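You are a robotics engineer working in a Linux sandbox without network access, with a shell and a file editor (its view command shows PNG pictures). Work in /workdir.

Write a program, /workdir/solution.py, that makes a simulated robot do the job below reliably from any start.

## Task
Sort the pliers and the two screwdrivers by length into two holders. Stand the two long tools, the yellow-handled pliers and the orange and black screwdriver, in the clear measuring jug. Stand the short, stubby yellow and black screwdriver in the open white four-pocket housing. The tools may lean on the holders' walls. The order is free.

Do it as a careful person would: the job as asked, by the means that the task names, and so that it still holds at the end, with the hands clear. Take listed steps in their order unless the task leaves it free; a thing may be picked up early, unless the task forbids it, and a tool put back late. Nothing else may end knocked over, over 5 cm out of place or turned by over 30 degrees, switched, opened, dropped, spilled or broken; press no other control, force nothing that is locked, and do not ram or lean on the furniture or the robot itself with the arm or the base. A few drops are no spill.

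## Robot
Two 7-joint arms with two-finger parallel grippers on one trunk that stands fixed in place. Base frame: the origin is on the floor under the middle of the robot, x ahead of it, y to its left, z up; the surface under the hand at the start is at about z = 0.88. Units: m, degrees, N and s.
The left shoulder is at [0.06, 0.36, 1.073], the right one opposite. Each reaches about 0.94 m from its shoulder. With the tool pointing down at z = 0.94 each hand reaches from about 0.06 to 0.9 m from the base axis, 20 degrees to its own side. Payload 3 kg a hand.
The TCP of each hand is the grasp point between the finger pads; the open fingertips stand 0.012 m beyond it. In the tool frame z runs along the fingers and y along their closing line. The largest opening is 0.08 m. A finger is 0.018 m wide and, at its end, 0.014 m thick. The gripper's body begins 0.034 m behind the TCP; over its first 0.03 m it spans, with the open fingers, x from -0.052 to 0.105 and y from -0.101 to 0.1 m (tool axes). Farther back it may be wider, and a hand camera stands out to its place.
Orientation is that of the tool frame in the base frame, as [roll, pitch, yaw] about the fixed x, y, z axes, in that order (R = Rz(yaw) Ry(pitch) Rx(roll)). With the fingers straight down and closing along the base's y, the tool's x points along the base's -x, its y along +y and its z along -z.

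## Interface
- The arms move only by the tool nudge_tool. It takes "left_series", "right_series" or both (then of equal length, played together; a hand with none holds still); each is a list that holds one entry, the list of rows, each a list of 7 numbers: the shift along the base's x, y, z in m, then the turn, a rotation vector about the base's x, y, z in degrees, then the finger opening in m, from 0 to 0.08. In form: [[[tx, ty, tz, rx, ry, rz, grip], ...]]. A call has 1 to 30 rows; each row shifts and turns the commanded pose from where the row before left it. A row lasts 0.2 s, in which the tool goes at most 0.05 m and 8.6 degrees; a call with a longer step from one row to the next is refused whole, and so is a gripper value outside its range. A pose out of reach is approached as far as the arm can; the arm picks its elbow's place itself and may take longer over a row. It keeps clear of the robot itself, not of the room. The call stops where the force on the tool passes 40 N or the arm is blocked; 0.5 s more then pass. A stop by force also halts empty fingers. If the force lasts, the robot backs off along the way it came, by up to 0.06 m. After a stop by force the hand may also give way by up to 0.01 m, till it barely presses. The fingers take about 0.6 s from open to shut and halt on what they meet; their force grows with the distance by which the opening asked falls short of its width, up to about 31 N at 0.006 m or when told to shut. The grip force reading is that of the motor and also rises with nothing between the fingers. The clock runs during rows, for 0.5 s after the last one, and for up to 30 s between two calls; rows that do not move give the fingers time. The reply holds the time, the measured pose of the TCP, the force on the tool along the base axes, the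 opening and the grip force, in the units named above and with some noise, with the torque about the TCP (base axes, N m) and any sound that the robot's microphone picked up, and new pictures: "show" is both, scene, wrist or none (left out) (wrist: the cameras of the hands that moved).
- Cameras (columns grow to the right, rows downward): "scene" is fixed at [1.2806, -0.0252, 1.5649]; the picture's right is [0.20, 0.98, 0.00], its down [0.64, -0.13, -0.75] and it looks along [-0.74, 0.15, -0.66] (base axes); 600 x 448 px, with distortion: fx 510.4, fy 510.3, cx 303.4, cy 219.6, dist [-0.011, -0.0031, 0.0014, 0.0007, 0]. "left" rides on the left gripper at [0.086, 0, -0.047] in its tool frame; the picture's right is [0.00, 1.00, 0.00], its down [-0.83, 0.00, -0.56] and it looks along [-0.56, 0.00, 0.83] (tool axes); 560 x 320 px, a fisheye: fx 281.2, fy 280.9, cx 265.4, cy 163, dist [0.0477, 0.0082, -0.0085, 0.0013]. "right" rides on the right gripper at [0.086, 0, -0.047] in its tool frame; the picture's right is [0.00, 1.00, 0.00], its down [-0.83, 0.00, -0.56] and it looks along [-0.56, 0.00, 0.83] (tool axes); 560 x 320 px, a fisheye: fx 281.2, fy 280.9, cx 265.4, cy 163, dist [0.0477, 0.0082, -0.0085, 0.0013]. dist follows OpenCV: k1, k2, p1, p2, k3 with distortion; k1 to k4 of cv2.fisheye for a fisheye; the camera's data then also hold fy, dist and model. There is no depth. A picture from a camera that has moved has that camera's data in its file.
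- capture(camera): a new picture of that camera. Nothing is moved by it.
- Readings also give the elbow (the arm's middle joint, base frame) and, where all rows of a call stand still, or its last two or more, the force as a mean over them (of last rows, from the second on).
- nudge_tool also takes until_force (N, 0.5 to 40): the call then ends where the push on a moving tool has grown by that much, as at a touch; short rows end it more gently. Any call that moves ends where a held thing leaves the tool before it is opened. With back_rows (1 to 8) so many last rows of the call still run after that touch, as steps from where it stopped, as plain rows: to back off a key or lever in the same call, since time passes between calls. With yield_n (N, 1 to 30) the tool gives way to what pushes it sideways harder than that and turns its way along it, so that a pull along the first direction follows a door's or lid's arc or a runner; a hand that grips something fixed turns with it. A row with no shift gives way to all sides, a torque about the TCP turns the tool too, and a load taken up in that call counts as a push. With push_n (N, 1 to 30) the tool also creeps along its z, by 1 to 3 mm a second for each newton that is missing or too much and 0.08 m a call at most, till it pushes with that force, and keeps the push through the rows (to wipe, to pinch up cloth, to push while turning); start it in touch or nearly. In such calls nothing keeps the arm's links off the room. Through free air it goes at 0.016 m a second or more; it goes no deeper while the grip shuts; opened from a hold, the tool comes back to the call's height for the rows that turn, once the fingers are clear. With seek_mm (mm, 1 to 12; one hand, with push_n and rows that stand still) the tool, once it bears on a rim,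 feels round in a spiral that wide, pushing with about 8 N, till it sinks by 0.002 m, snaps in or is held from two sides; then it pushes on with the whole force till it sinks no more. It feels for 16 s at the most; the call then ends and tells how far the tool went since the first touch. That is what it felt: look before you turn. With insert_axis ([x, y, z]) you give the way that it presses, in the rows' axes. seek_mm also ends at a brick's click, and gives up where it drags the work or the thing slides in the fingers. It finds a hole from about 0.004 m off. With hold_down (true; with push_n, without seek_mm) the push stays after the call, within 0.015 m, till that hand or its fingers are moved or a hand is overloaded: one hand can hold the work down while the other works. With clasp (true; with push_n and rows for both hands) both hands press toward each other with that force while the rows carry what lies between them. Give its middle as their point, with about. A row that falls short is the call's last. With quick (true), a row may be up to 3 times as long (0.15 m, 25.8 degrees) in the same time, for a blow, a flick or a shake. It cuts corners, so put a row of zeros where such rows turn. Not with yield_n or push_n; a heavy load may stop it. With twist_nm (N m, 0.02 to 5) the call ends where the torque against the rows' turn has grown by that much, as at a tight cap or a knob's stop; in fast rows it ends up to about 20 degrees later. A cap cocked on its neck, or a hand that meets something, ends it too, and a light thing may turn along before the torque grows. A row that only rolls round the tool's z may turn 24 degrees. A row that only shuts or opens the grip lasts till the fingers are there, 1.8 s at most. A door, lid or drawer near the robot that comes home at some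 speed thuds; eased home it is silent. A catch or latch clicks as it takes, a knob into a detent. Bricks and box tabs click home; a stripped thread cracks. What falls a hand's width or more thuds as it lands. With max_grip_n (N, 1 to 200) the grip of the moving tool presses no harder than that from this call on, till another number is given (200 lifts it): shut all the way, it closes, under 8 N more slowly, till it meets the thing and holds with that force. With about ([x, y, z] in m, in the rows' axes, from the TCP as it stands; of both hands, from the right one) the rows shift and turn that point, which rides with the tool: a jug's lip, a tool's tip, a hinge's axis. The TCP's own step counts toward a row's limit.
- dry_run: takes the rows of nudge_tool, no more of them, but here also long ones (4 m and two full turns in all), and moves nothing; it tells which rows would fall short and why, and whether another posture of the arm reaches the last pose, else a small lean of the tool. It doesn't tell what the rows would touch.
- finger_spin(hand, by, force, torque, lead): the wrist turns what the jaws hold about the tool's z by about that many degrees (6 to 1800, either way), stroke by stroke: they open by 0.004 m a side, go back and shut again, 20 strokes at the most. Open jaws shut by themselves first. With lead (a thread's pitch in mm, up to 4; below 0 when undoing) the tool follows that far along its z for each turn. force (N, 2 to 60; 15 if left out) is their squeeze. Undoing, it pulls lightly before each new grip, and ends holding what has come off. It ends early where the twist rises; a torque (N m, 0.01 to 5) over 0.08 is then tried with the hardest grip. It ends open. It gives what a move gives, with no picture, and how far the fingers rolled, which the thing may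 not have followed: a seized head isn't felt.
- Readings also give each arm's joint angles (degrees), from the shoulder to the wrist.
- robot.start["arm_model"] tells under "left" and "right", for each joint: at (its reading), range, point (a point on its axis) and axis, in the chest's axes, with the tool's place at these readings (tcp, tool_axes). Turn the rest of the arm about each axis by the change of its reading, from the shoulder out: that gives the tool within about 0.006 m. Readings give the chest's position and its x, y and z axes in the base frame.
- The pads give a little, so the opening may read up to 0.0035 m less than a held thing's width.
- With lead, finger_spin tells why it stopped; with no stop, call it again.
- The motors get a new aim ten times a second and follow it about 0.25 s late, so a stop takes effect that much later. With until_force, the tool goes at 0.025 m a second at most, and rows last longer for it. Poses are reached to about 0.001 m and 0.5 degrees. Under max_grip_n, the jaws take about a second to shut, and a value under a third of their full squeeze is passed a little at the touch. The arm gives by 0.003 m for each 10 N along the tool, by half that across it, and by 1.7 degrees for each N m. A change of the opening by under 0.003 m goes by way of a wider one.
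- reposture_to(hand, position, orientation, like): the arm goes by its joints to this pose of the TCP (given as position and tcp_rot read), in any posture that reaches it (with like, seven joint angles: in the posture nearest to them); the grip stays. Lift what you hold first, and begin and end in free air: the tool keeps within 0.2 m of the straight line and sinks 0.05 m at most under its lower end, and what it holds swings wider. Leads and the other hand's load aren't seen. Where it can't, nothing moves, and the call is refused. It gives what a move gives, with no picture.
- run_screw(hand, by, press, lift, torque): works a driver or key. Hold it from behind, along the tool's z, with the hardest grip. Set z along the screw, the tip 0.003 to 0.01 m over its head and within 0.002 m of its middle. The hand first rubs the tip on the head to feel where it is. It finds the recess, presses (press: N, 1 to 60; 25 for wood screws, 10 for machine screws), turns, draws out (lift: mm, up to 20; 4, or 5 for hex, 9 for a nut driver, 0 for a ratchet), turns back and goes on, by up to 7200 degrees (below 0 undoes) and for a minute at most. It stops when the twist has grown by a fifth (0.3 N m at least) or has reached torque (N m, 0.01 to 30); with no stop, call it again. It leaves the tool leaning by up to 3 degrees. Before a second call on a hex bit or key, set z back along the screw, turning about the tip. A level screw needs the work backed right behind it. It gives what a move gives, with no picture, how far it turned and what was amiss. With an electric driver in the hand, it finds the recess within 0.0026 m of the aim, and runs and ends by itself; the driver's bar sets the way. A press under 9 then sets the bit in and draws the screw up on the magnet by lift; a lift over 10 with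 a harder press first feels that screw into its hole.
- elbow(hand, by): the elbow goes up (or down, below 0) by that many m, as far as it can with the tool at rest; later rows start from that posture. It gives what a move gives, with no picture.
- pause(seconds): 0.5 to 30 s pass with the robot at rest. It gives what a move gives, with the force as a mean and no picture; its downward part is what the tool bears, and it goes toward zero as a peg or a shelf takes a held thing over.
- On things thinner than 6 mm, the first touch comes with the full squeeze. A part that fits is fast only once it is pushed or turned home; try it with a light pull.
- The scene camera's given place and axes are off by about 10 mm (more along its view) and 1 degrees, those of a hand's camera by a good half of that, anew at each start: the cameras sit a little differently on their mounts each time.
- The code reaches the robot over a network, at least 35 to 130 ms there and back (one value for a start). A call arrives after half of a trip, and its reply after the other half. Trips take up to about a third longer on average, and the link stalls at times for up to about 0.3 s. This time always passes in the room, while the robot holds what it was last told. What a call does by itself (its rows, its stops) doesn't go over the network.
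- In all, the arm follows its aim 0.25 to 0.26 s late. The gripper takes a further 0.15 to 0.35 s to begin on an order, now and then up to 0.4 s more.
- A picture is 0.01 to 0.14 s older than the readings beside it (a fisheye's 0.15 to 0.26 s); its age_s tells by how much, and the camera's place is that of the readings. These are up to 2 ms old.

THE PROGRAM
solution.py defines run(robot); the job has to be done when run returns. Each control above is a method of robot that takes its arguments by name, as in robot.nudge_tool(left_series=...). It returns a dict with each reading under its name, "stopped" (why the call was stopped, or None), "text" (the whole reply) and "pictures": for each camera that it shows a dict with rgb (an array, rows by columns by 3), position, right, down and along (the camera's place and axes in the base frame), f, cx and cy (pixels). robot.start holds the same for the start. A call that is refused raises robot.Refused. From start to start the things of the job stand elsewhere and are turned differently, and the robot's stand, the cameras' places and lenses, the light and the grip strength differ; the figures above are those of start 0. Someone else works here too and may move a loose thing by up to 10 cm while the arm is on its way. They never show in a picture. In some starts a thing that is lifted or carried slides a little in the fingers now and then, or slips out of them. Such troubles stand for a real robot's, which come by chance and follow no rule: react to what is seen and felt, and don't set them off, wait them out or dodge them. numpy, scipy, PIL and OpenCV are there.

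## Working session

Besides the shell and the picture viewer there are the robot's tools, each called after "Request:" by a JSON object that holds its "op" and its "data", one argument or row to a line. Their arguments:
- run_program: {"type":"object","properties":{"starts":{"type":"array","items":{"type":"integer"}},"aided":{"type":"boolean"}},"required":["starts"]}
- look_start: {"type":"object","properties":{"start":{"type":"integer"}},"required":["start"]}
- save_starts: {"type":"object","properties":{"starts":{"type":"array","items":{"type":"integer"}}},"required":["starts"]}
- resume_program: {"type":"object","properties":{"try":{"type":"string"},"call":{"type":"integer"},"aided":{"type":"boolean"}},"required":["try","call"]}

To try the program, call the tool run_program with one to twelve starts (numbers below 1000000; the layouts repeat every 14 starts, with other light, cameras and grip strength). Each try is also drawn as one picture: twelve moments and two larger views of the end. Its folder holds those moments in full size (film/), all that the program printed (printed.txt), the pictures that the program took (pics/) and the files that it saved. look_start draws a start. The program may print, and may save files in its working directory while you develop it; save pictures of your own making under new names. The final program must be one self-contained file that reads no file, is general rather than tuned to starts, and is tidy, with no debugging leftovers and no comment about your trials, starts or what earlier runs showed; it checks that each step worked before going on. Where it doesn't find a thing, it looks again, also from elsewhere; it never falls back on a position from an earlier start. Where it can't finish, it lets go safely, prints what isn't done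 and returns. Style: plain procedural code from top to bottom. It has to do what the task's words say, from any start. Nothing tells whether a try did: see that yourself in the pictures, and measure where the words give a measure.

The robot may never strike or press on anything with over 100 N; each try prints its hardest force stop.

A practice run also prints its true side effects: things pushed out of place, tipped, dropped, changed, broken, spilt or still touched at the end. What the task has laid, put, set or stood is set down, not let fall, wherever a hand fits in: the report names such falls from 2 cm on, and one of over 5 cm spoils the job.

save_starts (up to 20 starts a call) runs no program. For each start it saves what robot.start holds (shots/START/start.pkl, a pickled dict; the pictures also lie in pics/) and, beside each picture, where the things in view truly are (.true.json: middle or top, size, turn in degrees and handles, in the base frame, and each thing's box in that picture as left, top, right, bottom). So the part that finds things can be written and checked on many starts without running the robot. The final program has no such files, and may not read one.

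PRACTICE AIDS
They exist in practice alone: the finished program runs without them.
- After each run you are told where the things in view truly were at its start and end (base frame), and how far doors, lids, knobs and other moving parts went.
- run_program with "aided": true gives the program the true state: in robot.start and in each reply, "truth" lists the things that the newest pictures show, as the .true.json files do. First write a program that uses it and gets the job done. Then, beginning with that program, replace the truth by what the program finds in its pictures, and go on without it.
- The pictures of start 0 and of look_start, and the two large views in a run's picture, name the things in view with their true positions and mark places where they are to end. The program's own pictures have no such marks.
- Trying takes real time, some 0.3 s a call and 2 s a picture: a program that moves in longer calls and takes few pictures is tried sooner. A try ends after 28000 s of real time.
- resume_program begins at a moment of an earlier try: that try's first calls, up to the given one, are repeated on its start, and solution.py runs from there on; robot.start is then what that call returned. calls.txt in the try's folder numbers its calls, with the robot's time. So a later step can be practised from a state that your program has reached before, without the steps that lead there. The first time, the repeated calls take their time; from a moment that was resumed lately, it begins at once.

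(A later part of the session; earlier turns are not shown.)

```bash
cd /workdir; cat src/40_plan.py; cat src/30_motion.py
```

```text
# ---------------------------------------------------------------- planning

def holder_spheres(name):
    """A holder's upper edges, and the jug's wall and handle, as spheres (x, y, z, radius)."""
    x, y, yaw = WORLD[name]
    spheres = [(u, v, height, 0.0015) for height, _, edges in holder_outlines(name) for u, v, _ in edges[::2]]
    if name == "jug":
        spheres += [(*(0.0375 + 0.021 * share) * compass(angle)[:2], FLOOR + 0.14 * share, 0.0015)
                    for share in np.linspace(0.1, 0.9, 9) for angle in range(0, 360, 12)]
        spheres += [(radius, 0, RIMS[name] - 0.014, 0.014) for radius in (0.075, 0.085, 0.095)]
    spheres = np.array(spheres)
    spheres[:, :3] = spheres[:, :3] @ turn(Z, yaw).T + (x, y, 0)
    return spheres


def hand_spheres(hand, pose):
    """Spheres along the edges of a hand, and one for its wrist."""
    parts, signs = hand_parts(0.06), np.array(list(product((-1, 1), np.linspace(-1, 1, 5), (-1, 1))))
    points = pose[0] + (parts[:, None, :3] + signs * parts[:, None, 3:6]).reshape(-1, 3) @ pose[1].T
    return np.vstack([np.column_stack([points, np.repeat(parts[:, 6], len(signs))]), [*wrist_place(hand, pose), 0.065]])


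def known_spheres():
    """The holders and tools that have been found, each as spheres."""
    return {name: holder_spheres(name) if name in RIMS else tool_spheres(name, WORLD[name])
            for name in (*RIMS, *TOOLS) if name in WORLD}


def obstacles(handled):
    others = [spheres for name, spheres in known_spheres().items() if name != handled]
    return np.vstack([WORLD["clutter"], WORLD["felt"], *others])


def sphere_gap(spheres, others):
    return (cdist(spheres[:, :3], others[:, :3]) - spheres[:, 3:] - others[:, 3]).min()


def hand_gap(hand, path, opening, spheres):
    """Least distance along a path, or each of a batch, from hand and wrist to the spheres and the bench."""
    places, axes = (np.array(part) for part in zip(*path))
    poses = places.reshape(-1, 3), axes.reshape(-1, 3, 3)
    bottoms, wrists = part_bottoms(poses, opening), wrist_place(hand, poses)
    gaps = np.minimum(bottoms[:, 2:].min(axis=1) + 0.005, wrists[:, 2] - 0.06) - TABLE
    boxes = [(poses[0] + poses[1] @ part[:3], part[3:6], part[6]) for part in hand_parts(opening)]
    tree = KDTree(spheres[:, :3])
    for middles, half, radius in [*boxes, (wrists, np.zeros(3), 0.065)]:
        reach = np.linalg.norm(half) + radius + 0.025
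        near = KDTree(middles).sparse_distance_matrix(tree, reach, output_type="ndarray")
        which, others = near["i"], spheres[near["j"]]
        beyond = np.abs(np.einsum("ni,nij->nj", others[:, :3] - middles[which], poses[1][which])) - half
        distances = np.linalg.norm(np.maximum(beyond, 0), axis=1) + np.minimum(beyond.max(axis=1), 0)
        np.minimum.at(gaps, which, distances - radius - others[:, 3])
    return gaps.reshape(places.shape[:-1]).min(axis=0)


def gap_cost(gap, least, ample):
    return np.where(gap < least, np.inf, 4 * ramp(gap, ample, least) ** 2)


def reach_cost(hand, pose):
    """How near the arm comes to its limits at one pose or many: stretched, folded, twisted or tilted."""
    stretch = np.linalg.norm(wrist_place(hand, pose) - shoulder(hand), axis=-1)
    middle = bearing(pose[0] - shoulder(hand)) + 180 - 45 * SIDES[hand]
    twist = np.abs(wrap(hand_angles(hand, pose)[0] - middle))
    tilt = np.degrees(np.arccos(np.clip(-pose[1][..., 2, 2], -1, 1)))
    cost = 2 * ramp(stretch, 0.65, 0.712) ** 2 + 3 * ramp(stretch, 0.38, 0.28)
    cost = cost + 3 * ramp(twist, 135, 170) + 2 * ramp(tilt, 48, 72)
    return np.where((stretch > 0.712) | (stretch < 0.28) | (twist > 170) | (tilt > 72), np.inf, cost)


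def grasp_width(name, grip, spread=0):
    outline = tool_spheres(name, (np.zeros(3), np.eye(3), spread))
    return 2 * (outline[:, 1] + outline[:, 3])[np.abs(outline[:, 0] - grip[0]) < 0.012].max()


def grasp_opening(name, grip):
    width = grasp_width(name, grip, spread_of(WORLD[name]))
    return min(0.08, width + 0.024 + abs(np.sin(np.radians(grip[1]))) * 0.03)


def grasp_pose(name, lying, grip):
    """The hand's pose at a tool for a grip: (distance from the butt, heading, roll, pitch) in the tool's frame."""
    pose = compose(lying, (grip[0] * X, turn(Y, -TOOLS[name]["slope"]) @ attitude(*grip[1:])))
    return shifted(pose, max(0, TABLE + 0.002 - part_bottoms(pose, grasp_opening(name, grip))[:2].min()) * Z)


def seated(lying, pose):
    """A tool's pose in the hand once the fingers have shut on it and drawn it into line."""
    butt, frame = compose(inverse(pose), lying)
    axis, across = unit(frame[:, 0] * (1, 0, 1)), Y * np.sign(frame[1, 1])
    return butt * (1, 0, 1), np.column_stack([axis, across, np.cross(axis, across)])


def lifting_path(name, lying, pose, tipping):
    """Poses that take a tool off the bench. Tipped up about its tip first, its weight cannot turn it in the fingers."""
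    if not tipping:
        return [shifted(pose, 0.03 * Z)]
    held, axis, length = seated(lying, pose), lying[1][:, 0], TOOLS[name]["length"]
    path = []
    for angle in np.linspace(0, max(0, 58 - np.degrees(np.arcsin(-axis[2]))), 5)[1:]:
        tipped = pose[0], turn(unit(np.cross(Z, axis)), angle) @ pose[1]
        butt, frame = compose(tipped, held)
        path.append(shifted(tipped, (lying[0][2] - butt[2] + length * (axis[2] - frame[2, 0]) + 0.003) * Z))
    return path


def grasp_cost(name, lying, hand, grip, spheres, tipping, spots=(np.zeros((1, 3)), np.eye(3)[None])):
    """Costs of coming down on a tool with a grip and lifting it, where it is or moved to each of the spots."""
    pose = grasp_pose(name, lying, grip)
    lifting = lifting_path(name, lying, pose, tipping)
    extremes = pose, raised(pose, OVERHEAD), lifting[-1], raised(lifting[-1], HIGH, (name, seated(lying, pose)))
    costs = np.max([reach_cost(hand, compose(spots, extreme)) for extreme in extremes], axis=0)
    costs += 0.5 * FAILED[name, hand, grip]
    if grasp_width(name, grip, spread_of(lying)) > 0.072:
        costs += np.inf
    able = np.isfinite(costs)
    if able.any():
        path = [shifted(pose, height * Z) for height in (0, 0.02, 0.045, 0.07, 0.1, 0.13, 0.17)] + lifting
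        path = [compose(pick(spots, able), step) for step in path]
        costs[able] += gap_cost(hand_gap(hand, path, grasp_opening(name, grip), spheres), 0.003, 0.018)
    return costs


def grasp_route(robot, name, lying, hand, grip, tipping):
    pose = grasp_pose(name, lying, grip)
    lifted = lifting_path(name, lying, pose, tipping)[-1]
    onward = [pose, lifted, raised(lifted, HIGH, (name, seated(lying, pose)))]
    return find_route(robot, hand, shifted(pose, 0.09 * Z), onward)


def stances(name, holder, count):
    """Random poses of a tool with its tip down in a holder, close to how it will come to rest, and their costs."""
    x, y, yaw = WORLD[holder]
    spin = RANDOM.uniform(0, 360, count)
    if holder == "housing":
        corner = RANDOM.choice((-1, 1), (count, 3)) * (1, 1, 0)
        toward, lean = unit(corner) @ turn(Z, yaw).T, np.full(count, CORNER_LEAN)
        tips = (corner * (0.083, 0.019, 0)) @ turn(Z, yaw).T - toward * 0.046 * np.tan(np.radians(lean))[:, None]
        costs = np.zeros(count)
    else:
        toward, lean = compass(RANDOM.uniform(0, 360, count)), RANDOM.uniform(4, 24, count)
        back, aside = RANDOM.uniform(-0.005, 0.025, count), RANDOM.uniform(-0.026, 0.026, count)
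        tips = aside[:, None] * np.cross(Z, toward) - back[:, None] * toward
        resting = np.degrees(np.arctan2(back + np.sqrt(0.043 ** 2 - aside ** 2), RIMS[holder] - FLOOR))
        costs = (resting - lean) / 8 + np.abs(aside) / 0.03
        costs[(np.hypot(back, aside) > 0.028) | (lean > resting - 2)] = np.inf
        if TOOLS[name]["hinge"]:
            costs += 2 * np.abs(np.sin(np.radians(spin - bearing(toward))))
    frames = (Rotation.from_rotvec(np.cross(Z, toward) * lean[:, None], degrees=True)
              * Rotation.from_rotvec(spin[:, None] * Z, degrees=True)).as_matrix() @ turn(Y, 90)
    return (tips + (x, y, FLOOR) - TOOLS[name]["length"] * frames[:, :, 0], frames), costs


def entry_height(name):
    """Height that a tool's tip has to clear at its holder: the rim, and the tools that stand in it already."""
    holder = TOOLS[name]["holder"]
    tops = [tool_spheres(other, WORLD[other])[:, 2].max() + 0.008
            for other in TOOLS if other != name and TOOLS[other]["holder"] == holder and is_standing(other)]
    return max([RIMS[holder], *tops]) + 0.015


def insertion(name, stance, held):
    """The hand's poses with the tool over its holder, lowered along its length to the floor, and in the stance."""
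    axis, placed = stance[1][..., 0], compose(stance, inverse(held))
    down = shifted(placed, CORNER_GAP * unit(axis * (1, 1, 0)) * (TOOLS[name]["holder"] == "housing"))
    return shifted(down, axis * (entry_height(name) - FLOOR) / axis[..., 2:]), down, placed


def placements(name, hand, held):
    """Stances that a hand can give a tool held like this without touching anything, as (cost, stance), best first."""
    holder, spheres = TOOLS[name]["holder"], obstacles(name)
    options, costs = stances(name, holder, 600 if holder == "housing" else 30000)
    entry, down, placed = insertion(name, options, held)
    arrival = shifted(entry, max(0, HIGH - entry_height(name)) * Z)
    costs += np.maximum(reach_cost(hand, down), reach_cost(hand, arrival))
    path = [placed, *((place, down[1]) for place in np.linspace(down[0], entry[0], 5)),
            shifted(entry, 0.03 * Z), shifted(entry, 0.06 * Z)]
    totals = costs
    for count, steps in ((4000, path[:1]), (200, path)):
        best, totals = cheapest(totals, count), np.full(len(costs), np.inf)
        if not len(best):
            return []
        gaps = hand_gap(hand, [pick(step, best) for step in steps], TOOLS[name]["width"] + RELEASE, spheres)
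        totals[best] = costs[best] + gap_cost(gaps, 0.002, 0.014)
    inside = spheres[np.linalg.norm(spheres[:, :2] - WORLD[holder][:2], axis=1) < 0.12]
    found = []
    for index in cheapest(totals, 200):
        stance, cost = pick(options, index), totals[index]
        if holder == "jug":
            rise = entry[0][index] - down[0][index]
            passing = np.vstack([tool_spheres(name, shifted(stance, share * rise)) for share in (0, 0.15, 0.4)])
            cost += gap_cost(sphere_gap(passing, inside), 0.002, 0.008)
        if np.isfinite(cost):
            found.append((cost, stance))
    return sorted(found, key=lambda entry: entry[0])


def clearing_height(hand, pose, load, floor):
    """The least height of the hand, where it is, at which it and its load (name, pose in the hand) are over all."""
    spheres = obstacles(load[0])
    body = np.vstack([hand_spheres(hand, pose), tool_spheres(load[0], compose(pose, load[1]))])
    near = cdist(body[:, :2], spheres[:, :2]) < body[:, 3:] + spheres[:, 3] + 0.03
    tops = np.maximum((near * (spheres[:, 2] + spheres[:, 3] + 0.02)).max(axis=1), floor)
    return pose[0][2] + (tops - body[:, 2] + body[:, 3]).max()


def carrying_route(robot, hand, goal, onward, load):
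    """Like find_route, with a load: the path rises only as far as the things on its way call for."""
    for floor in (CARRY, HIGH, OVERHEAD):
        for path in routes(hand, goal, floor, load):
            poses = poses_along(hand, path[:-1], 0.025, 6.5)
            heights = ndimage.maximum_filter1d([clearing_height(hand, pose, load, floor) for pose in poses], 3)
            heights[[0, -1]] = np.maximum(heights[[0, -1]], (poses[0][0][2], goal[0][2]))
            heights = np.minimum(np.maximum.accumulate(heights), np.maximum.accumulate(heights[::-1])[::-1])
            path = [(np.append(place[:2], height), axes) for (place, axes), height in zip(poses, heights)] + [goal]
            if in_reach(robot, hand, [*path, *onward]):
                return path
    return None


def choose_placement(robot, name, hand, held, options):
    """The best of the placements that the arm can reach from where it is, as (stance, path to its entry), or None."""
    tried = []
    for _, stance in options:
        entry, pose, _ = insertion(name, stance, held)
        if len(tried) < 6 and all(apart(pose, other)[1] > 8 for other in tried):
            tried.append(pose)
            path = carrying_route(robot, hand, entry, [pose], (name, held))
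            if path:
                return stance, path
    return None


def standing_ways(name):
    """Hands and end grips with which a tool could be stood in its holder: (cost, hand, grip, placements)."""
    ways, level = [], level_pose(name)
    for hand, (rank, distance), pitch in product(SIDES, enumerate(TOOLS[name]["end_grips"]), (45, 36, 26)):
        grip = distance, 0, 0, pitch
        options = placements(name, hand, seated(level, grasp_pose(name, level, grip)))
        if options:
            ways.append((options[0][0] + 0.8 * rank + (45 - pitch) / 40, hand, grip, options))
    return ways


def choose_way(robot, name, lying, ways, limit):
    """The cheapest way below a limit to take a tool from where it lies into its holder: (hand, grip, None) or None."""
    spheres = obstacles(name)
    costs = np.array([cost + grasp_cost(name, lying, hand, grip, spheres, True)[0] for cost, hand, grip, _ in ways])
    for index in cheapest(costs, len(ways)):
        _, hand, grip, options = ways[index]
        if options and costs[index] < limit and grasp_route(robot, name, lying, hand, grip, True):
            if choose_placement(robot, name, hand, seated(lying, grasp_pose(name, lying, grip)), options):
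                return hand, grip, None
            options.clear()
    return None


def free_spots(name, count):
    """Random spots at which a tool would lie on the bench well clear of everything else."""
    spheres, (low, high) = obstacles(name), WORLD["bench"]
    butts = np.column_stack([RANDOM.uniform(low, high, (count, 2)), np.zeros(count)])
    frames = Rotation.from_rotvec(RANDOM.uniform(0, 360, (count, 1)) * Z, degrees=True).as_matrix()
    lines = (butts[:, None] + np.linspace(0, TOOLS[name]["length"], 12)[:, None] * frames[:, None, :, 0])[..., :2]
    gaps = KDTree(spheres[:, :2]).query(lines)[0].min(axis=1) - TOOLS[name]["width"] / 2
    return pick((butts, frames), (gaps > 0.03) & ((lines > low + 0.01) & (lines < high - 0.01)).all(axis=(1, 2)))


def can_shut(name, grip):
    """Whether the pads, and nothing else of the hand, would bear on a lying tool, both of them below its middle."""
    level, width = level_pose(name), grasp_width(name, grip)
    pose = grasp_pose(name, level, grip)
    low = part_bottoms(pose, width)[:2].max() < (level[0] + grip[0] * level[1][:, 0])[2] - 0.002
    return low and hand_gap("left", [pose], width + 0.008, tool_spheres(name, compose(pose, seated(level, pose)))) > 0


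def middle_grips(name):
    """Hands and grips with which a tool could be carried as it lies, as (cost, hand, grip), best first."""
    spheres, found = obstacles(name), []
    for (rank, distance), side, skew, roll, pitch in product(
            enumerate(TOOLS[name]["middle_grips"]), (0, 180), (0, -25, 25), (0, -5, 5, -9, 9), (0, -12, 25, 45)):
        grip = distance, side + skew, roll, pitch
        oddness = abs(skew) / 12 + abs(roll) / 7 + abs(pitch - 7) / 22 * bool(pitch)
        if oddness < 3 and can_shut(name, grip):
            oddness += 0.15 * rank * (rank + 1)
            found += [(oddness + grasp_cost(name, WORLD[name], hand, grip, spheres, False)[0], hand, grip) for hand in SIDES]
    return sorted(entry for entry in found if np.isfinite(entry[0]))


def choose_relay(robot, name, ways, limit):
    """How to lay a tool where a way below the limit can take it: (hand, middle grip, pose to lay it in) or None."""
    spheres, lying, level = obstacles(name), WORLD[name], level_pose(name)
    spots = free_spots(name, 5000)
    ways = [way for way in ways if way[3] and way[0] < limit]
    if not (ways and len(spots[0])):
        return None
    costs = np.min([cost + grasp_cost(name, level, hand, grip, spheres, True, spots)
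                    for cost, hand, grip, _ in ways], axis=0)
    costs[costs >= limit] = np.inf
    front = WORLD["bench"][0][0]
    costs += 2 * ramp(spots[0][:, 0], front + 0.08, front) + 2 * np.linalg.norm((spots[0] - lying[0])[:, :2], axis=1)
    costs += np.abs(wrap(bearing(spots[1][:, :, 0]) - bearing(lying[1][:, 0]))) / 200
    best = cheapest(costs, 300)
    plans = []
    for cost, hand, grip in middle_grips(name)[:16] if len(best) else []:
        totals = cost + costs[best] + grasp_cost(name, level, hand, grip, spheres, False, pick(spots, best))
        plans += [(totals[index], hand, grip, best[index]) for index in cheapest(totals, 3)]
    for _, hand, grip, index in sorted(plans):
        spot = compose(pick(spots, index), level)
        if (all(grasp_route(robot, name, pose, hand, grip, False) for pose in (lying, spot))
                and choose_way(robot, name, spot, ways, limit)):
            return hand, grip, spot
    return None


def choose_plan(robot, name):
    """Hand and grip for a tool, and where to lay it first if it is awkward to stand up from where it lies."""
    ways = standing_ways(name)
    trace("ways", name, [(round(float(w[0]), 1), w[1][0], w[2][0], w[2][3]) for w in sorted(ways, key=lambda w: w[0])[:4]])
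    easy = min((way[0] for way in ways), default=0) + 4
    return (choose_way(robot, name, WORLD[name], ways, easy) or choose_relay(robot, name, ways, easy - 1.5)
            or choose_way(robot, name, WORLD[name], ways, np.inf) or choose_relay(robot, name, ways, np.inf))


def slide(outline, starts, ends, friction):
    """Where a tool's outline is, five times along each stroke of a fingertip. Points of the plane are complex numbers."""
    points, radii = np.tile(outline[:, 0] + 1j * outline[:, 1], (len(starts), 1)), outline[:, 3]
    rows, stages = np.arange(len(starts)), [points]
    for share in np.linspace(0, 1, 33)[1:]:
        offsets = points - (starts + share * (ends - starts))[:, None]
        depths = radii + 0.011 - np.abs(offsets)
        touched, middles = depths.argmax(axis=1), np.average(points, axis=1, weights=radii ** 2)
        normals = np.exp(1j * np.angle(offsets[rows, touched]))
        forces, levers = normals + friction * np.exp(1j * np.angle(ends - starts)), points[rows, touched] - middles
        spins = (levers.conj() * forces).imag / (np.abs(points[0] - middles[0]).max() / 2.4) ** 2
        amounts = np.maximum(depths[rows, touched], 0) / np.maximum(((forces + 1j * spins * levers) * normals.conj()).real, 0.3)
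        points = (middles + amounts * forces)[:, None] + (points - middles[:, None]) * np.exp(1j * amounts * spins)[:, None]
        stages.append(points)
    return np.stack([np.real(stages[::8]), np.imag(stages[::8])], axis=-1)


def sweeps(name, count):
    """Random strokes of a fingertip that slide a lying tool more into the open: starts, ends and costs."""
    spheres, outline, (low, high) = obstacles(name), tool_spheres(name, WORLD[name]), WORLD["bench"]
    overhanging = (spheres[:, 2] > RIMS["housing"]) & (cdist(spheres[:, :2], [WORLD["jug"][:2]])[:, 0] < 0.11)
    walls = KDTree(spheres[~overhanging, :2])
    ways, aims = compass(RANDOM.uniform(0, 360, count)), RANDOM.choice(outline, count)
    starts = aims[:, :3] * (1, 1, 0) - ways * (aims[:, 3:] + RANDOM.uniform(0.02, 0.04, (count, 1)))
    ends = starts + ways * RANDOM.uniform(0.04, 0.12, (count, 1))
    free = (cdist(starts[:, :2], outline[:, :2]) > outline[:, 3] + 0.016).all(axis=1) & (walls.query(starts[:, :2])[0] > 0.011)
    starts, ends, costs = starts[free], ends[free], -np.inf
    for friction in (0.1, 0.7):
        lines = slide(outline, starts @ (1, 1j, 0), ends @ (1, 1j, 0), friction)
        gaps = np.minimum(walls.query(lines)[0] - outline[:, 3], 0.08)
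        outside = np.maximum(np.maximum(low + 0.02 - lines, lines - high).max(axis=(2, 3)), 0)
        tightness = 60 * outside + 10 * lines[..., 0].mean(axis=2) - 150 * np.average(gaps, axis=2, weights=outline[:, 3])
        pressing = gaps.min(axis=(0, 2)) < min(gaps[0].min(), 0.005) - 0.004
        costs = np.maximum(costs, np.where(pressing, np.inf, tightness[-1] - tightness[0]))
    good = cheapest(np.where(costs < -0.5, costs, np.inf), 1500)
    before, after = np.pad(lines[[0, -1]][:, good], [(0, 0)] * 3 + [(0, 1)])
    swings = bearing(after[:, -1] - after[:, 0]) - bearing(before[:, -1] - before[:, 0])
    frames = Rotation.from_rotvec(swings[:, None] * Z, degrees=True).as_matrix()
    spots = after[:, 0] - frames @ (outline[0, :3] * (1, 1, 0)), frames
    grasps = [grasp_cost(name, WORLD[name], hand, (distance, side, 0, 0), spheres, False, spots)
              for hand, distance, side in product(SIDES, TOOLS[name]["middle_grips"][:3], (0, 180)) if len(good)]
    return starts[good], ends[good], costs[good] + 1.5 * np.min([*grasps, np.full(len(good), 6)], axis=0)


def choose_push(robot, name):
    """How shut fingers can push a tool out of a tight place: (hand, path to above it, start pose, end pose) or None."""
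    starts, ends, costs = sweeps(name, 5000)
    if not len(costs):
        return None
    spheres, which, plans = obstacles(name), RANDOM.integers(len(costs), size=8000), []
    angles = RANDOM.uniform((0, -25, -55), (360, 25, 55), (len(which), 3))
    axes = Rotation.from_euler("ZXY", angles, degrees=True).as_matrix() @ DOWNWARD
    rise = (TABLE + 0.002 - part_bottoms((starts[which], axes), 0)[:, :2].min(axis=1))[:, None] * Z
    start, end = (starts[which] + rise, axes), (ends[which] + rise, axes)
    column = [(place + height * Z, axes) for place in np.linspace(start[0], end[0], 3) for height in np.arange(0, 0.18, 0.025)]
    for hand in SIDES:
        totals = costs[which] + np.max([reach_cost(hand, pose) for pose in (start, end, shifted(start, 0.25 * Z))], axis=0)
        for path, things in (([start], np.vstack([spheres, tool_spheres(name, WORLD[name])])), (column, spheres)):
            able = np.isfinite(totals)
            if able.any():
                totals[able] += gap_cost(hand_gap(hand, [pick(pose, able) for pose in path], 0, things), 0.003, 0.012) / 2
        plans += [(totals[index], hand, index) for index in cheapest(totals, 10)]
    for _, hand, index in sorted(plans):
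        stroke = pick(start, index), pick(end, index)
        path = find_route(robot, hand, shifted(stroke[0], 0.05 * Z), stroke)
        if path:
            return hand, path, *stroke
    return None


# ---------------------------------------------------------------- moving the arms

def attitude(heading, roll=0, pitch=0):
    """Axes of a hand whose camera side faces the heading; pitch tilts the fingers from straight down to that side."""
    return Rotation.from_euler("ZXY", [heading, roll, -pitch], degrees=True).as_matrix() @ DOWNWARD


def hand_pose(hand):
    return np.array(STATE[hand + "_position"]), Rotation.from_euler("xyz", STATE[hand + "_tcp_rot"], degrees=True).as_matrix()


def other_hand(hand):
    return "right" if hand == "left" else "left"


def shoulder(hand):
    return np.array([0.06, 0.36 * SIDES[hand], 1.073])


def rest_pose(hand):
    return np.array([0.38, 0.55 * SIDES[hand], 1.22]), attitude(180)


def wrist_place(hand, pose):
    along = pose[1][..., 2]
    flange = pose[0] - 0.207 * along
    back = shoulder(hand) - flange
    return flange + 0.088 * unit(back - along * (back * along).sum(axis=-1, keepdims=True))


def hand_angles(hand, pose, last_joint=-45):
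    """Heading, roll and pitch, the heading in the turn that goes with about this angle of the last joint."""
    heading, roll, pitch = Rotation.from_matrix(pose[1] @ DOWNWARD).as_euler("ZXY", degrees=True).T
    expected = bearing(pose[0] - shoulder(hand)) + 180 + SIDES[hand] * last_joint
    return expected + wrap(heading - expected), roll, -pitch


def poses_along(hand, path, step, swing):
    """Poses from the present one through those of a path, at most a step and a swing apart."""
    poses = [hand_pose(hand)]
    last = np.array([*poses[0][0], *hand_angles(hand, poses[0], STATE[hand + "_joint angles"][6])])
    for pose in path:
        goal = np.array([*pose[0], *hand_angles(hand, pose)])
        if abs(wrap(goal[3] - last[3])) < 12:
            goal[3] = last[3] + wrap(goal[3] - last[3])
        count = int(max(np.linalg.norm(goal[:3] - last[:3]) / step, np.linalg.norm(goal[3:] - last[3:]) / swing)) + 1
        poses += [(values[:3], attitude(*values[3:])) for values in np.linspace(last, goal, count + 1)[1:]]
        last = goal
    return poses


def series(hand, poses):
    rows = [[*(b[0] - a[0]).tolist(), *Rotation.from_matrix(b[1] @ a[1].T).as_rotvec(degrees=True).tolist(), ORDERED[hand]]
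            for a, b in zip(poses, poses[1:])]
    return {hand + "_series": [rows]}


def in_reach(robot, hand, path):
    poses = poses_along(hand, path, 1.0, 35)
    poses = poses[:-3:len(poses) // 27 + 1] + poses[-3:]
    try:
        return "every row is in reach" in robot.dry_run(**series(hand, poses))["text"]
    except robot.Refused:
        return False


def still_holding(hand):
    """Whether a hand holds its tool; one that has slipped out is forgotten."""
    if hand in HELD and STATE[hand + "_grip_width"] < 0.015:
        print(f"Slipped out of the {hand} hand: the {HELD.pop(hand)[0]}.")
    return hand in HELD


def move(robot, hand, path, step=0.04, **options):
    """Take a hand through the poses of a path; tells whether it arrived with all that it held."""
    loaded = hand in HELD
    poses = poses_along(hand, path, step, min(7, 240 * step))
    poses.append(poses[-1])
    for first in range(0, len(poses) - 1, 20):
        part = poses[first:first + 21]
        try:
            STATE.update(robot.nudge_tool(**series(hand, part), **options))
        except robot.Refused:
            return False
        distance, angle = apart(hand_pose(hand), part[-1])
        if still_holding(hand) != loaded or STATE["stopped"] or distance > 0.012 or angle > 4:
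            return False
    return True


def move_gently(robot, hand, pose, force):
    """Go to a pose precisely and slowly, stopping at a touch."""
    for _ in range(2):
        distance, angle = apart(hand_pose(hand), pose)
        if (distance > 0.0008 or angle > 0.6) and not move(robot, hand, [pose], 0.01, until_force=force):
            return False
    return True


def set_fingers(robot, hand, opening):
    ORDERED[hand] = float(np.clip(opening, 0, 0.08))
    STATE.update(robot.nudge_tool(**series(hand, [hand_pose(hand)] * 5)))


def tool_spheres(name, pose):
    centres, radii, levers = tool_stations(TOOLS[name], 0.006)
    return np.column_stack([pose[0] + (centres + spread_of(pose) * levers) @ pose[1].T, radii])


def part_bottoms(pose, opening):
    parts, up = hand_parts(opening), pose[1][..., 2, :]
    return pose[0][..., 2:] + up @ parts[:, :3].T - np.abs(up) @ parts[:, 3:6].T - parts[:, 6]


def raised(pose, height, load=None):
    """The pose, lifted if need be so that the hand and its load (name, pose in the hand) are above a height."""
    lowest = part_bottoms(pose, 0.08).min()
    if load:
        spheres = tool_spheres(load[0], compose(pose, load[1]))
        lowest = min(lowest, (spheres[:, 2] - spheres[:, 3]).min())
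    return shifted(pose, max(0, height - lowest) * Z)


def routes(hand, goal, height, load=None):
    """Paths to a goal that cross the bench above a height: straight, or with the turn made where the arm is at ease."""
    start, end = raised(hand_pose(hand), height, load), raised(goal, height, load)
    yield [start, end, goal]
    for radius in (0.58, 0.48):
        turning = []
        for pose in (start, end):
            heading = hand_angles(hand, pose)[0]
            pitch = hand_angles(hand, start)[2] if load else 0
            place = shoulder(hand) * (1, 1, 0) + radius * compass(bearing(pose[0] - shoulder(hand))) + TABLE * Z
            turning.append(raised((place, attitude(heading, 0, pitch)), height, load))
        yield [start, *turning, end, goal]


def find_route(robot, hand, goal, onward=()):
    """A path to the goal that the arm can follow, and go on from through the onward poses; None if there is none."""
    return next((path for path in routes(hand, goal, OVERHEAD) if in_reach(robot, hand, [*path, *onward])), None)


def park(robot, hand):
    """Take an empty hand up and aside, and its arm into the usual posture."""
    goal, usual = rest_pose(hand), robot.start[hand + "_joint angles"]
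    if apart(hand_pose(hand), goal)[0] > 0.01 or apart(hand_pose(hand), goal)[1] > 3:
        move(robot, hand, find_route(robot, hand, goal) or [raised(hand_pose(hand), OVERHEAD)])
    ORDERED[hand] = 0.08
    twisted = np.abs(np.subtract(STATE[hand + "_joint angles"], usual)[[2, 4]]).max() > 35
    if (twisted or apart(hand_pose(hand), goal)[0] > 0.02) and hand_pose(hand)[0][2] > OVERHEAD:
        try:
            STATE.update(robot.reposture_to(hand=hand, position=goal[0].tolist(), orientation=[180, 0, 180], like=list(usual)))
        except robot.Refused:
            print(f"The {hand} arm could not take its usual posture.")
```

```bash
cd /workdir; cat dev/mk.py; cat dev/e11.py; cat build.sh
```

```text
"""Build an experiment: src + cases (state at the stubby's touch) + dev/<file>."""
import pickle,re,sys,glob,numpy as np
cases={}
for d in ['028_start%d'%s for s in (100,101,102,103,104,106,107,108,109,110,111)]+['027_start55','027_start60']:
    l=[l for l in open(f'runs/{d}/trace.txt') if 'touch stubby' in l][-1]
    t,c,p=l.split()[:3]
    e=pickle.load(open(f'runs/{d}/log.pkl','rb'))[int(p[1:])-1]
    (hand,(name,held)),=e['held'].items()
    cases[d]=(int(c[1:]),hand,[float(v) for v in e['world']['housing']],held[0].tolist(),held[1].tolist(),e['state'][hand+'_position'])
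    print(d,c,end='; ')
open('dev/cases.py','w').write('CASES='+repr(cases)+'\n')

def trace(*a): pass
np.set_printoptions(precision=0, suppress=True, linewidth=200)
def run(robot):
    STATE.update(robot.start); name = "stubby screwdriver"; L = 16
    _, hand, H, b, f, _ = min(CASES.values(), key=lambda c: np.linalg.norm(hand_pose(c[1])[0] - c[5]))
    ORDERED[hand] = 0; held = np.array(b), np.array(f); R = turn(Z, H[2]); H0 = np.array([H[0], H[1], 0])
    def show(tag):
        t = {t["name"]: t for t in robot.capture(camera=other_hand(hand))["truth"]}
        s, h = t.get(name), t.get("housing")
        print(tag, s and ((np.array(s["centre"]) - H0) @ R * 1000), s and s["foot_top_z"], h and ((np.array(h["top"]) - H0) @ R * 1000)[:2], end=" | ")
        return s and s["centre"][2]
    pose = hand_pose(hand); butt, frame = compose(pose, held); tip = butt + 0.095 * frame[:, 0]
    corner = np.sign((tip - H0) @ R) * (1, 1, 0); toward = unit(corner) @ R.T
    back = -toward * 0.046 * (np.tan(np.radians(L)) - np.tan(np.radians(8)))
    show("start")
    move(robot, hand, [shifted(pose, 0.003 * Z), shifted(pose, 0.003 * Z + back - 0.003 * toward)], 0.003)
    for trial in range(3):
        move(robot, hand, [shifted(hand_pose(hand), -0.012 * Z)], 0.002, until_force=3)
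        pose = hand_pose(hand); butt, frame = compose(pose, held); tip = butt + 0.095 * frame[:, 0]
        rot = turn(np.cross(Z, toward), L)
        leaning = tip + rot @ (pose[0] - tip), rot @ pose[1]
        up = shifted(leaning, 0.0015 * Z)
        a = shifted(up, R @ (corner * (0.005, 0, 0))); b = shifted(up, R @ (corner * (0.006, 0.006, 0)))
        move(robot, hand, [shifted(pose, 0.0015 * Z), up, a, b, b, shifted(b, -0.0015 * Z)], 0.003); show(f"{1000 * (tip[2] - FLOOR):.1f} in")
        down = hand_pose(hand)
        set_fingers(robot, hand, STATE[hand + "_grip_width"] + RELEASE)
        robot.pause(seconds=10)
        z = show("open"); print()
        if not z or z < 0.928 or trial == 2: break
        set_fingers(robot, hand, 0)
        move(robot, hand, [shifted(down, 0.003 * Z), shifted(pose, 0.003 * Z + (b[0] - up[0]) * 0.5)], 0.003)
    move(robot, hand, [shifted(hand_pose(hand), -0.06 * rot @ frame[:, 0])], 0.01); robot.pause(seconds=20); show("gone")
#!/bin/bash
# dev: with logger; otherwise the clean program (trace lines stripped)
cd /workdir
if [ "$1" = dev ]; then cat src/*.py dev/shim.py > solution.py; else cat src/*.py | grep -v '^ *trace(' > solution.py; fi
python3 -c "import ast;ast.parse(open('solution.py').read())" && wc -l solution.py
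```

```bash
cd /workdir; cat src/20_find.py | head -330
```

```text
# ---------------------------------------------------------------- finding things

def optimise(score, spread, rounds=12, count=100):
    """Offsets, drawn at first with the given spread about zero, that make a batched score largest."""
    centre, spread = np.zeros(len(spread)), np.array(spread, float)
    shape, best = np.diag(spread), (-np.inf, centre)
    for _ in range(rounds):
        trials = centre + RANDOM.normal(size=(count, len(shape))) @ shape
        trials[0], trials[1] = centre, best[1]
        scores = score(trials)
        elite = trials[np.argsort(-scores)[:count // 8]]
        best = float(scores.max()), elite[0]
        centre = elite.mean(axis=0)
        shape = np.vstack([(elite - centre) / np.sqrt(len(elite)), 0.45 * shape])
    return best


def template_peaks(layers, step, angles, count):
    """Best (x, y, yaw) of a flat template. A layer is (field, points, weights); complex ones hold doubled directions."""
    best, best_yaw = -np.inf, 0
    for yaw in angles:
        total = 0
        for field, points, weights in layers:
            cells = np.rint(points[:, :2] @ turn(Z, yaw)[:2, :2].T / step).astype(int)
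            half = np.abs(cells).max()
            kernel = np.zeros((2 * half + 1,) * 2, complex)
            directed = np.iscomplexobj(field)
            np.add.at(kernel, tuple((cells + half).T), weights * (np.exp(2j * np.radians(yaw)) if directed else 1))
            for part in (np.real, np.imag) if directed else (np.real,):
                total = total + cv2.filter2D(part(field).astype(np.float32), -1, part(kernel).astype(np.float32),
                                             borderType=cv2.BORDER_CONSTANT)
        best_yaw, best = np.where(total > best, yaw, best_yaw), np.maximum(total, best)
    peaks = np.argwhere(best == ndimage.maximum_filter(best, int(0.04 / step)))
    peaks = peaks[np.argsort(-best[tuple(peaks.T)])[:count]]
    return [(BENCH[0] + row * step, BENCH[2] + column * step, float(best_yaw[row, column])) for row, column in peaks]


def tool_stations(tool, step):
    """Cross-sections along a tool in its own frame: centres, radii, and how the centres move as its hinge opens."""
    along, offset, radius = np.array(tool["outline"]).T
    s = np.arange(step / 2, tool["length"], step)
    sides = (1, -1) if tool["hinge"] else (1,)
    centres = np.vstack([np.column_stack([s, side * np.interp(s, along, offset), 0 * s]) for side in sides])
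    levers = np.sign(centres[:, 1:2]) * np.abs(tool["hinge"] - centres[:, :1]) * Y * np.radians(1)
    return centres, np.tile(np.interp(s, along, radius), len(sides)), levers


@cache
def tool_probes(name):
    """Points on and just beside a tool: centres, levers, steps across and toward the eye, weights of paint and dark."""
    tool = TOOLS[name]
    centres, radii, levers = tool_stations(tool, 0.002 if tool["dark"] else 0.004)
    painted, dark = (np.any([(centres[:, 0] > a) & (centres[:, 0] < b) for a, b in bands + [(0, 0)]], axis=0)
                     for bands in (tool["painted"], tool["dark"]))
    bordering = np.convolve(painted, np.ones(5), "same") > 0
    probes = []
    for centre, radius, lever, is_painted, is_dark, borders in zip(centres, radii, levers, painted, dark, bordering):
        if not (borders or is_dark):
            continue
        for share in (-0.72, 0, 0.72):
            probes.append([*centre, *lever, share * radius, np.sqrt(1 - share ** 2) * radius,
                           1 if is_painted else -0.6 * borders, is_dark])
        for side in (-1, 1):
            probes.append([*centre, *lever, side * (radius + 0.003), 0, -0.75 * is_painted, -0.75 * is_dark])
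        if centre[0] == centres[0, 0]:
            probes += [[*(centre - X * back), *lever, across, 0, -0.6, 0]
                       for back in (0.003, 0.005) for across in (-0.003, 0, 0.003)]
    centres, levers, steps, weights = np.split(np.array(probes), (3, 6, 8), axis=1)
    return centres, levers, steps, weights / np.maximum(np.maximum(weights, 0).sum(axis=0), 1)


def cap_match(view, tool, butts, axes):
    """How well a picture shows the painted end of a screwdriver's handle as a disc, and how much of that is seen."""
    ring = compass(np.arange(0, 360, 30))[:, :2]
    steps = np.vstack([0.3 * ring, 0.72 * ring, 1.2 * ring]) * tool["width"] / 2
    weights = np.repeat((1 / 36, 1 / 18, -1 / 14), len(ring))
    sight = unit(butts - camera_pose(view)[0])
    across = unit(np.cross(sight, view["down"]))
    pixels = project(view, (butts + 0.007 * axes)[:, None] + steps @ np.stack([across, np.cross(sight, across)], axis=1))
    clear = sample(view["clear"], pixels)
    return (sample(view[tool["paint"]], pixels) * clear) @ weights, clear @ np.maximum(weights, 0)


def tip_match(view, tips, axes):
    """How much darker than its surroundings a picture is where a screwdriver's black tip would be, from 0 to 1."""
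    across = unit(np.cross(tips - camera_pose(view)[0], axes))
    steps = np.array([(along, side) for side in (0, -0.005, 0.005) for along in (-0.012, -0.008, -0.004)] + [(0.004, 0)])
    pixels = project(view, tips[:, None] + steps @ np.stack([axes, across], axis=1))
    light = sample(view["light"], pixels)
    inside, left, right = light[:, :9].reshape(-1, 3, 3).mean(axis=2).T
    contrast = (2 * np.minimum(left, right) + light[:, 9]) / 3 - inside
    return np.tanh(np.maximum(contrast, 0) / 0.8) * sample(view["clear"], pixels).min(axis=1)


def tool_match(views, name, butts, frames, spreads, least_seen=0.6):
    """How well each pose of a tool explains the pictures: about 1 where it is, about 0 elsewhere."""
    tool = TOOLS[name]
    centres, levers, steps, weights = tool_probes(name)
    centres = butts[:, None] + (centres + spreads[:, None, None] * levers) @ frames.transpose(0, 2, 1)
    axes, total = frames[:, :, 0], 0
    for view in views:
        sight = unit(butts - camera_pose(view)[0])
        across = unit(np.cross(sight, axes))
        pixels = project(view, centres + steps @ np.stack([across, np.cross(across, axes)], axis=1))
        clear = sample(view["clear"], pixels)
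        match = (sample(view[tool["paint"]], pixels) * clear) @ weights[:, 0] / tool["typical"]
        if tool["dark"]:
            match *= 0.7 + 0.5 * np.clip((sample(view["dark"], pixels) * clear) @ weights[:, 1], 0, 0.7)
            match *= 0.9 + 0.4 * tip_match(view, butts + tool["length"] * axes, axes)
        result = np.array([match, clear @ np.maximum(weights[:, 0], 0)])
        end_on = ramp((sight * axes).sum(axis=1), 0.7, 0.9) * (not tool["hinge"])
        total = total + result + (end_on * (cap_match(view, tool, butts, axes) - result) if end_on.any() else 0)
    return total[0] / np.maximum(total[1], least_seen)


def best_views(views, point, count):
    """The views that show a point nearest, leaving out those that do not show it."""
    showing = [view for view in views if sample(view["clear"], project(view, point[None, None]))[0, 0] > 0.5]
    return sorted(showing, key=lambda view: np.linalg.norm(view["position"] - point) / view["f"])[:count] or views[:1]


def fit_tool(views, name, pose, pivot, basis, shifts, turns, opening=0, rounds=12, least_seen=0.6):
    """Refine a tool's pose by shifts along and turns about a basis' axes through a pivot, and by opening its hinge."""
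    def moved(offsets):
        turned = Rotation.from_rotvec(offsets[:, 3:6] @ basis.T, degrees=True).as_matrix()
        spreads = np.clip(spread_of(pose) + offsets[:, 6], 0, 16)
        return pivot + offsets[:, :3] @ basis.T + turned @ (pose[0] - pivot), turned @ pose[1], spreads

    sizes = [*shifts, *turns, opening if TOOLS[name]["hinge"] else 0]
    score, offset = optimise(lambda offsets: tool_match(views, name, *moved(offsets), least_seen), sizes, rounds)
    return score, tuple(part[0] for part in moved(offset[None]))


def spread_of(pose):
    """By how many degrees each handle of a hinged tool stands open; a pose without that entry is shut."""
    return pose[2] if len(pose) > 2 else 0.0


def spreads_of(name):
    return (0, 4, 8, 12) if TOOLS[name]["hinge"] else (0,)


def level_pose(name):
    """A tool lying on the bench with its butt over the origin. A spot is a shift and turn, in the plane, of this pose."""
    return (TABLE + TOOLS[name]["lying"]) * Z, turn(Y, TOOLS[name]["slope"])


def fit_lying_tool(views, name, pose, shift, swing, raised, **options):
    """Refine a lying tool's pose in the plane; its height and slant as well if it is raised off the bench."""
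    pivot, basis = pose[0] + TOOLS[name]["middle_grips"][0] * pose[1][:, 0], turn(Z, bearing(pose[1][:, 0]))
    shifts, turns = shift * np.array([1, 1, 2.5 * raised]), swing * np.array([1.5 * raised, 2.5 * raised, 1])
    return fit_tool(views, name, pose, pivot, basis, shifts, turns, 1, **options)


def find_lying_tool(views, name, raised=0.0):
    """Score and pose of a tool that lies on the bench, or on something about so much higher."""
    tool, step = TOOLS[name], 0.003
    grid, paint, seen = level_grid(BENCH, TABLE + tool["lying"] + raised + 0.003, step), 0, 0
    for view in views:
        pixels = project(view, grid)
        clear = sample(view["clear"], pixels)
        paint, seen = paint + sample(view[tool["paint"]], pixels) * clear, seen + clear
    centres, levers, steps, weights = tool_probes(name)
    middle, fits = tool["painted"][-1][1] / 2, []
    for spread in spreads_of(name):
        layer = paint / np.maximum(seen, 1), centres + spread * levers + steps[:, :1] * Y - middle * X, weights[:, 0]
        for (x, y, yaw), flip in product(template_peaks([layer], step, range(0, 360, 10), 2 if spread else 3), (0, 180)):
            spot = np.array([x, y, raised]) - middle * compass(yaw + flip), turn(Z, yaw + flip)
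            near, pose = best_views(views, np.array([x, y, TABLE + raised]), 5), (*compose(spot, level_pose(name)), spread)
            fits.append((*fit_lying_tool(near, name, pose, 0.004, 6, raised > 0, rounds=4 if raised else 3), near))
    _, pose, near = max(fits, key=lambda fit: fit[0])
    return fit_lying_tool(near, name, pose, 0.003, 3, raised > 0)


def find_standing_tool(views, name, holder):
    """Score and pose of a tool that has its tip on the floor of a holder."""
    x, y, yaw = WORLD[holder]
    length, count = TOOLS[name]["length"], 5000
    room, most = ((0.095, 0.032, 0), 55) if holder == "housing" else ((0.025, 0.025, 0), 30)
    tips = (RANDOM.uniform(-1, 1, (count, 3)) * room) @ turn(Z, yaw).T + (x, y, FLOOR)
    frames = Rotation.from_euler("ZYZ", RANDOM.uniform(0, (360, most, 360), (count, 3)), degrees=True).as_matrix() @ turn(Y, 90)
    poses = tips - length * frames[:, :, 0], frames, RANDOM.choice(spreads_of(name), count)
    near = best_views(views, np.array([x, y, RIMS[holder]]), 6)

    def refined(pose, rounds):
        level = np.column_stack([X, Y, pose[1][:, 0]])
        return fit_tool(near, name, pose, pose[0] + length * pose[1][:, 0], level, (0.005, 0.005, 0), (2.5, 2.5, 12), 2, rounds)

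    fits = [refined([part[index] for part in poses], 5) for index in np.argsort(-tool_match(near, name, *poses))[:6]]
    score, pose = refined(max(fits, key=lambda fit: fit[0])[1], 12)
    return score + DULLED[holder], pose


def is_standing(name):
    """Whether a tool, as last seen, stands in its holder."""
    holder = TOOLS[name]["holder"]
    if name not in WORLD or holder not in WORLD:
        return False
    (butt, frame), (x, y, yaw) = WORLD[name][:2], WORLD[holder]
    middle = (butt + TOOLS[name]["length"] / 2 * frame[:, 0] - (x, y, 0)) @ turn(Z, yaw)
    inside = (np.abs(middle[:2]) < (0.1, 0.037)).all() if holder == "housing" else np.hypot(*middle[:2]) < 0.052
    return bool(inside and -frame[2, 0] > np.cos(np.radians(45)))


def edge_field(views, area, height, step, kind):
    """Mean over the views of the edges in a level plane, as complex directions.

    "line": any edge, by its doubled angle; "ridge": bright lines, likewise; "step": edges with their sign.
    """
    grid, total, seen = level_grid(area, height, step), 0, 0
    for view in views:
        pixels = project(view, grid)
        clear = cv2.erode(np.floor(sample(view["clear"], pixels) + 0.01), np.ones((3, 3) if kind == "step" else (7, 7)))
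        light = cv2.GaussianBlur(sample(view["light"], pixels), (0, 0), max(0.0012 / step, 0.6))
        gx, gy = np.gradient(light * np.float32(0.002 / step))
        if kind == "ridge":
            (gxx, gxy), gyy = np.gradient(gx), np.gradient(gy, axis=1)
            field, floor = (gyy - gxx - 2j * gxy) * np.float32(0.002 / step), 0.03
        elif kind == "line":
            field, floor = (gx + 1j * gy) ** 2, 0.012 ** 2
        else:
            field, floor = gx + 1j * gy, 0.02
        total, seen = total + clear * field / (np.abs(field) + floor), seen + clear
    return total / (seen + (3 if kind == "step" else 1))


def holder_outlines(name):
    """A holder's level edges in its own frame: (height, kind of edge, points, directions across the edge)."""
    def straight(start, end):
        points = np.linspace(start, end, int(np.linalg.norm(np.subtract(end, start)) / 0.003))
        return np.column_stack([points, np.full(len(points), bearing(np.subtract(end, start)) + 90)])

    def ring(radius):
        angle = np.linspace(-np.pi, np.pi, 90, endpoint=False)
        points = radius(angle) * np.exp(1j * angle)
        across = np.angle(np.roll(points, -1) - np.roll(points, 1), deg=True) + 90
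        return np.column_stack([points.real, points.imag, across])

    if name == "housing":
        a, b = 0.0985, 0.0355
        rim = [straight((-a, s * b), (a, s * b)) for s in (1, -1)] + [straight((s * a, -b), (s * a, b)) for s in (1, -1)]
        dividers = [straight((x, -0.025), (x, 0.025)) for x in (-0.0485, 0, 0.0485)]
        return [(TABLE + 0.049, "ridge", np.vstack(rim)), (TABLE + 0.03, "ridge", np.vstack(dividers))]
    rim = ring(lambda angle: 0.0585 + 0.0115 * ramp(np.abs(angle), 2.3, np.pi) ** 2)
    handle = [straight((0.064, side), (0.09, side)) for side in (0.009, -0.009)]
    base = [ring(lambda angle, r=r: r)[::2] for r in (0.038, 0.041, 0.046)]
    return [(TABLE + 0.144, "line", np.vstack([rim, *handle])), (TABLE + 0.003, "line", np.vstack(base))]


def fit_holder(views, name, guess, reach=0.004):
    """Score and (x, y, yaw) of a holder close to a guess."""
    area, step, layers = around(guess, 0.13), 0.001, []
    for height, kind, edges in holder_outlines(name):
        field = edge_field(views, area, height, step, kind)
        layers.append((cv2.GaussianBlur(np.dstack([field.real, field.imag]).astype(np.float32), (0, 0), 1.0), edges))

    def score(offsets):
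        x, y, yaw = (offsets + guess).T[:, :, None]
        parts = []
        for field, edges in layers:
            points = (edges[:, 0] + 1j * edges[:, 1]) * np.exp(1j * np.radians(yaw)) + (x - area[0]) + 1j * (y - area[2])
            found = sample(field, (np.float32(points.imag / step), np.float32(points.real / step)))
            doubled = 2 * np.radians(edges[:, 2] + yaw)
            parts.append((found[..., 0] * np.cos(doubled) + found[..., 1] * np.sin(doubled)).mean(axis=1))
        return np.mean(parts, axis=0)

    value, offset = optimise(score, (reach, reach, 4 if name == "housing" else 0), 8)
    if name == "jug":
        turns = offset + np.arange(0, 360, 5)[:, None] * Z
        guess = guess + turns[score(turns).argmax()]
        value, offset = optimise(score, (0.001, 0.001, 4), 6)
    return value, guess + offset


def find_holder(views, name):
    """Score and (x, y, yaw) of the housing or the jug; the jug's yaw points to its handle."""
    step, layers = 0.0025, []
    for height, kind, edges in holder_outlines(name):
        field = edge_field(views, BENCH, height, step, kind)
        layers.append((ndimage.gaussian_filter(field, 0.6), edges, np.exp(2j * np.radians(edges[:, 2])) / len(edges)))
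    angles = range(0, 180, 4) if name == "housing" else range(0, 360, 45)
    guesses = template_peaks(layers, step, angles, 8)
    if name in WORLD:
        guesses = [WORLD[name], *sorted(guesses, key=lambda guess: np.linalg.norm((guess - WORLD[name])[:2]) > 0.15)]
    fits = [fit_holder(best_views(views, np.array([x, y, TABLE + 0.03]), 8), name, np.array([x, y, yaw]))
            for x, y, yaw in guesses[:4]]
    near = [name in WORLD and np.linalg.norm((found - WORLD[name])[:2]) < 0.15 for _, found in fits]
    return fits[np.argmax([fit[0] for fit in fits] + 0.1 * np.array(near))]


def find_clutter(views):
    """Points on the upper edges of whatever stands on the bench: where the edges of many pictures coincide."""
    step, heights = 0.003, np.arange(TABLE - 0.006, TABLE + 0.23, 0.005)
    agreement = np.array([cv2.GaussianBlur(np.abs(edge_field(views, BENCH, height, step, "step")), (0, 0), 0.8)
                          for height in heights])
    cells = np.argwhere((agreement > 0.38) & (agreement == ndimage.maximum_filter1d(agreement, 7, axis=0)))
    values = agreement[tuple(cells.T)]
    points = np.column_stack([BENCH[0] + cells[:, 1] * step, BENCH[2] + cells[:, 2] * step, heights[cells[:, 0]]])
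    wins = seen = 0
    for view in views:
        best = np.zeros_like(view["clear"])
        pixels = tuple(np.clip(np.rint(part).astype(int), 0, size - 1) for part, size in zip(project(view, points)[::-1], best.shape))
        np.maximum.at(best, pixels, values)
        wins = wins + view["clear"][pixels] * (values > cv2.dilate(best, np.ones((3, 3)))[pixels] - 0.04)
        seen = seen + view["clear"][pixels]
    sure = (wins >= 3) & (wins > seen / 2) & (points[:, 2] > TABLE + 0.02)
    solid = np.zeros(agreement.shape, bool)
    solid[tuple(cells[sure].T)] = True
    labels = ndimage.label(ndimage.maximum_filter(solid, (1, 2, 2)), np.ones((3, 3, 3)))[0][tuple(cells[sure].T)]
    return points[sure][np.bincount(labels)[labels] >= 120]
```

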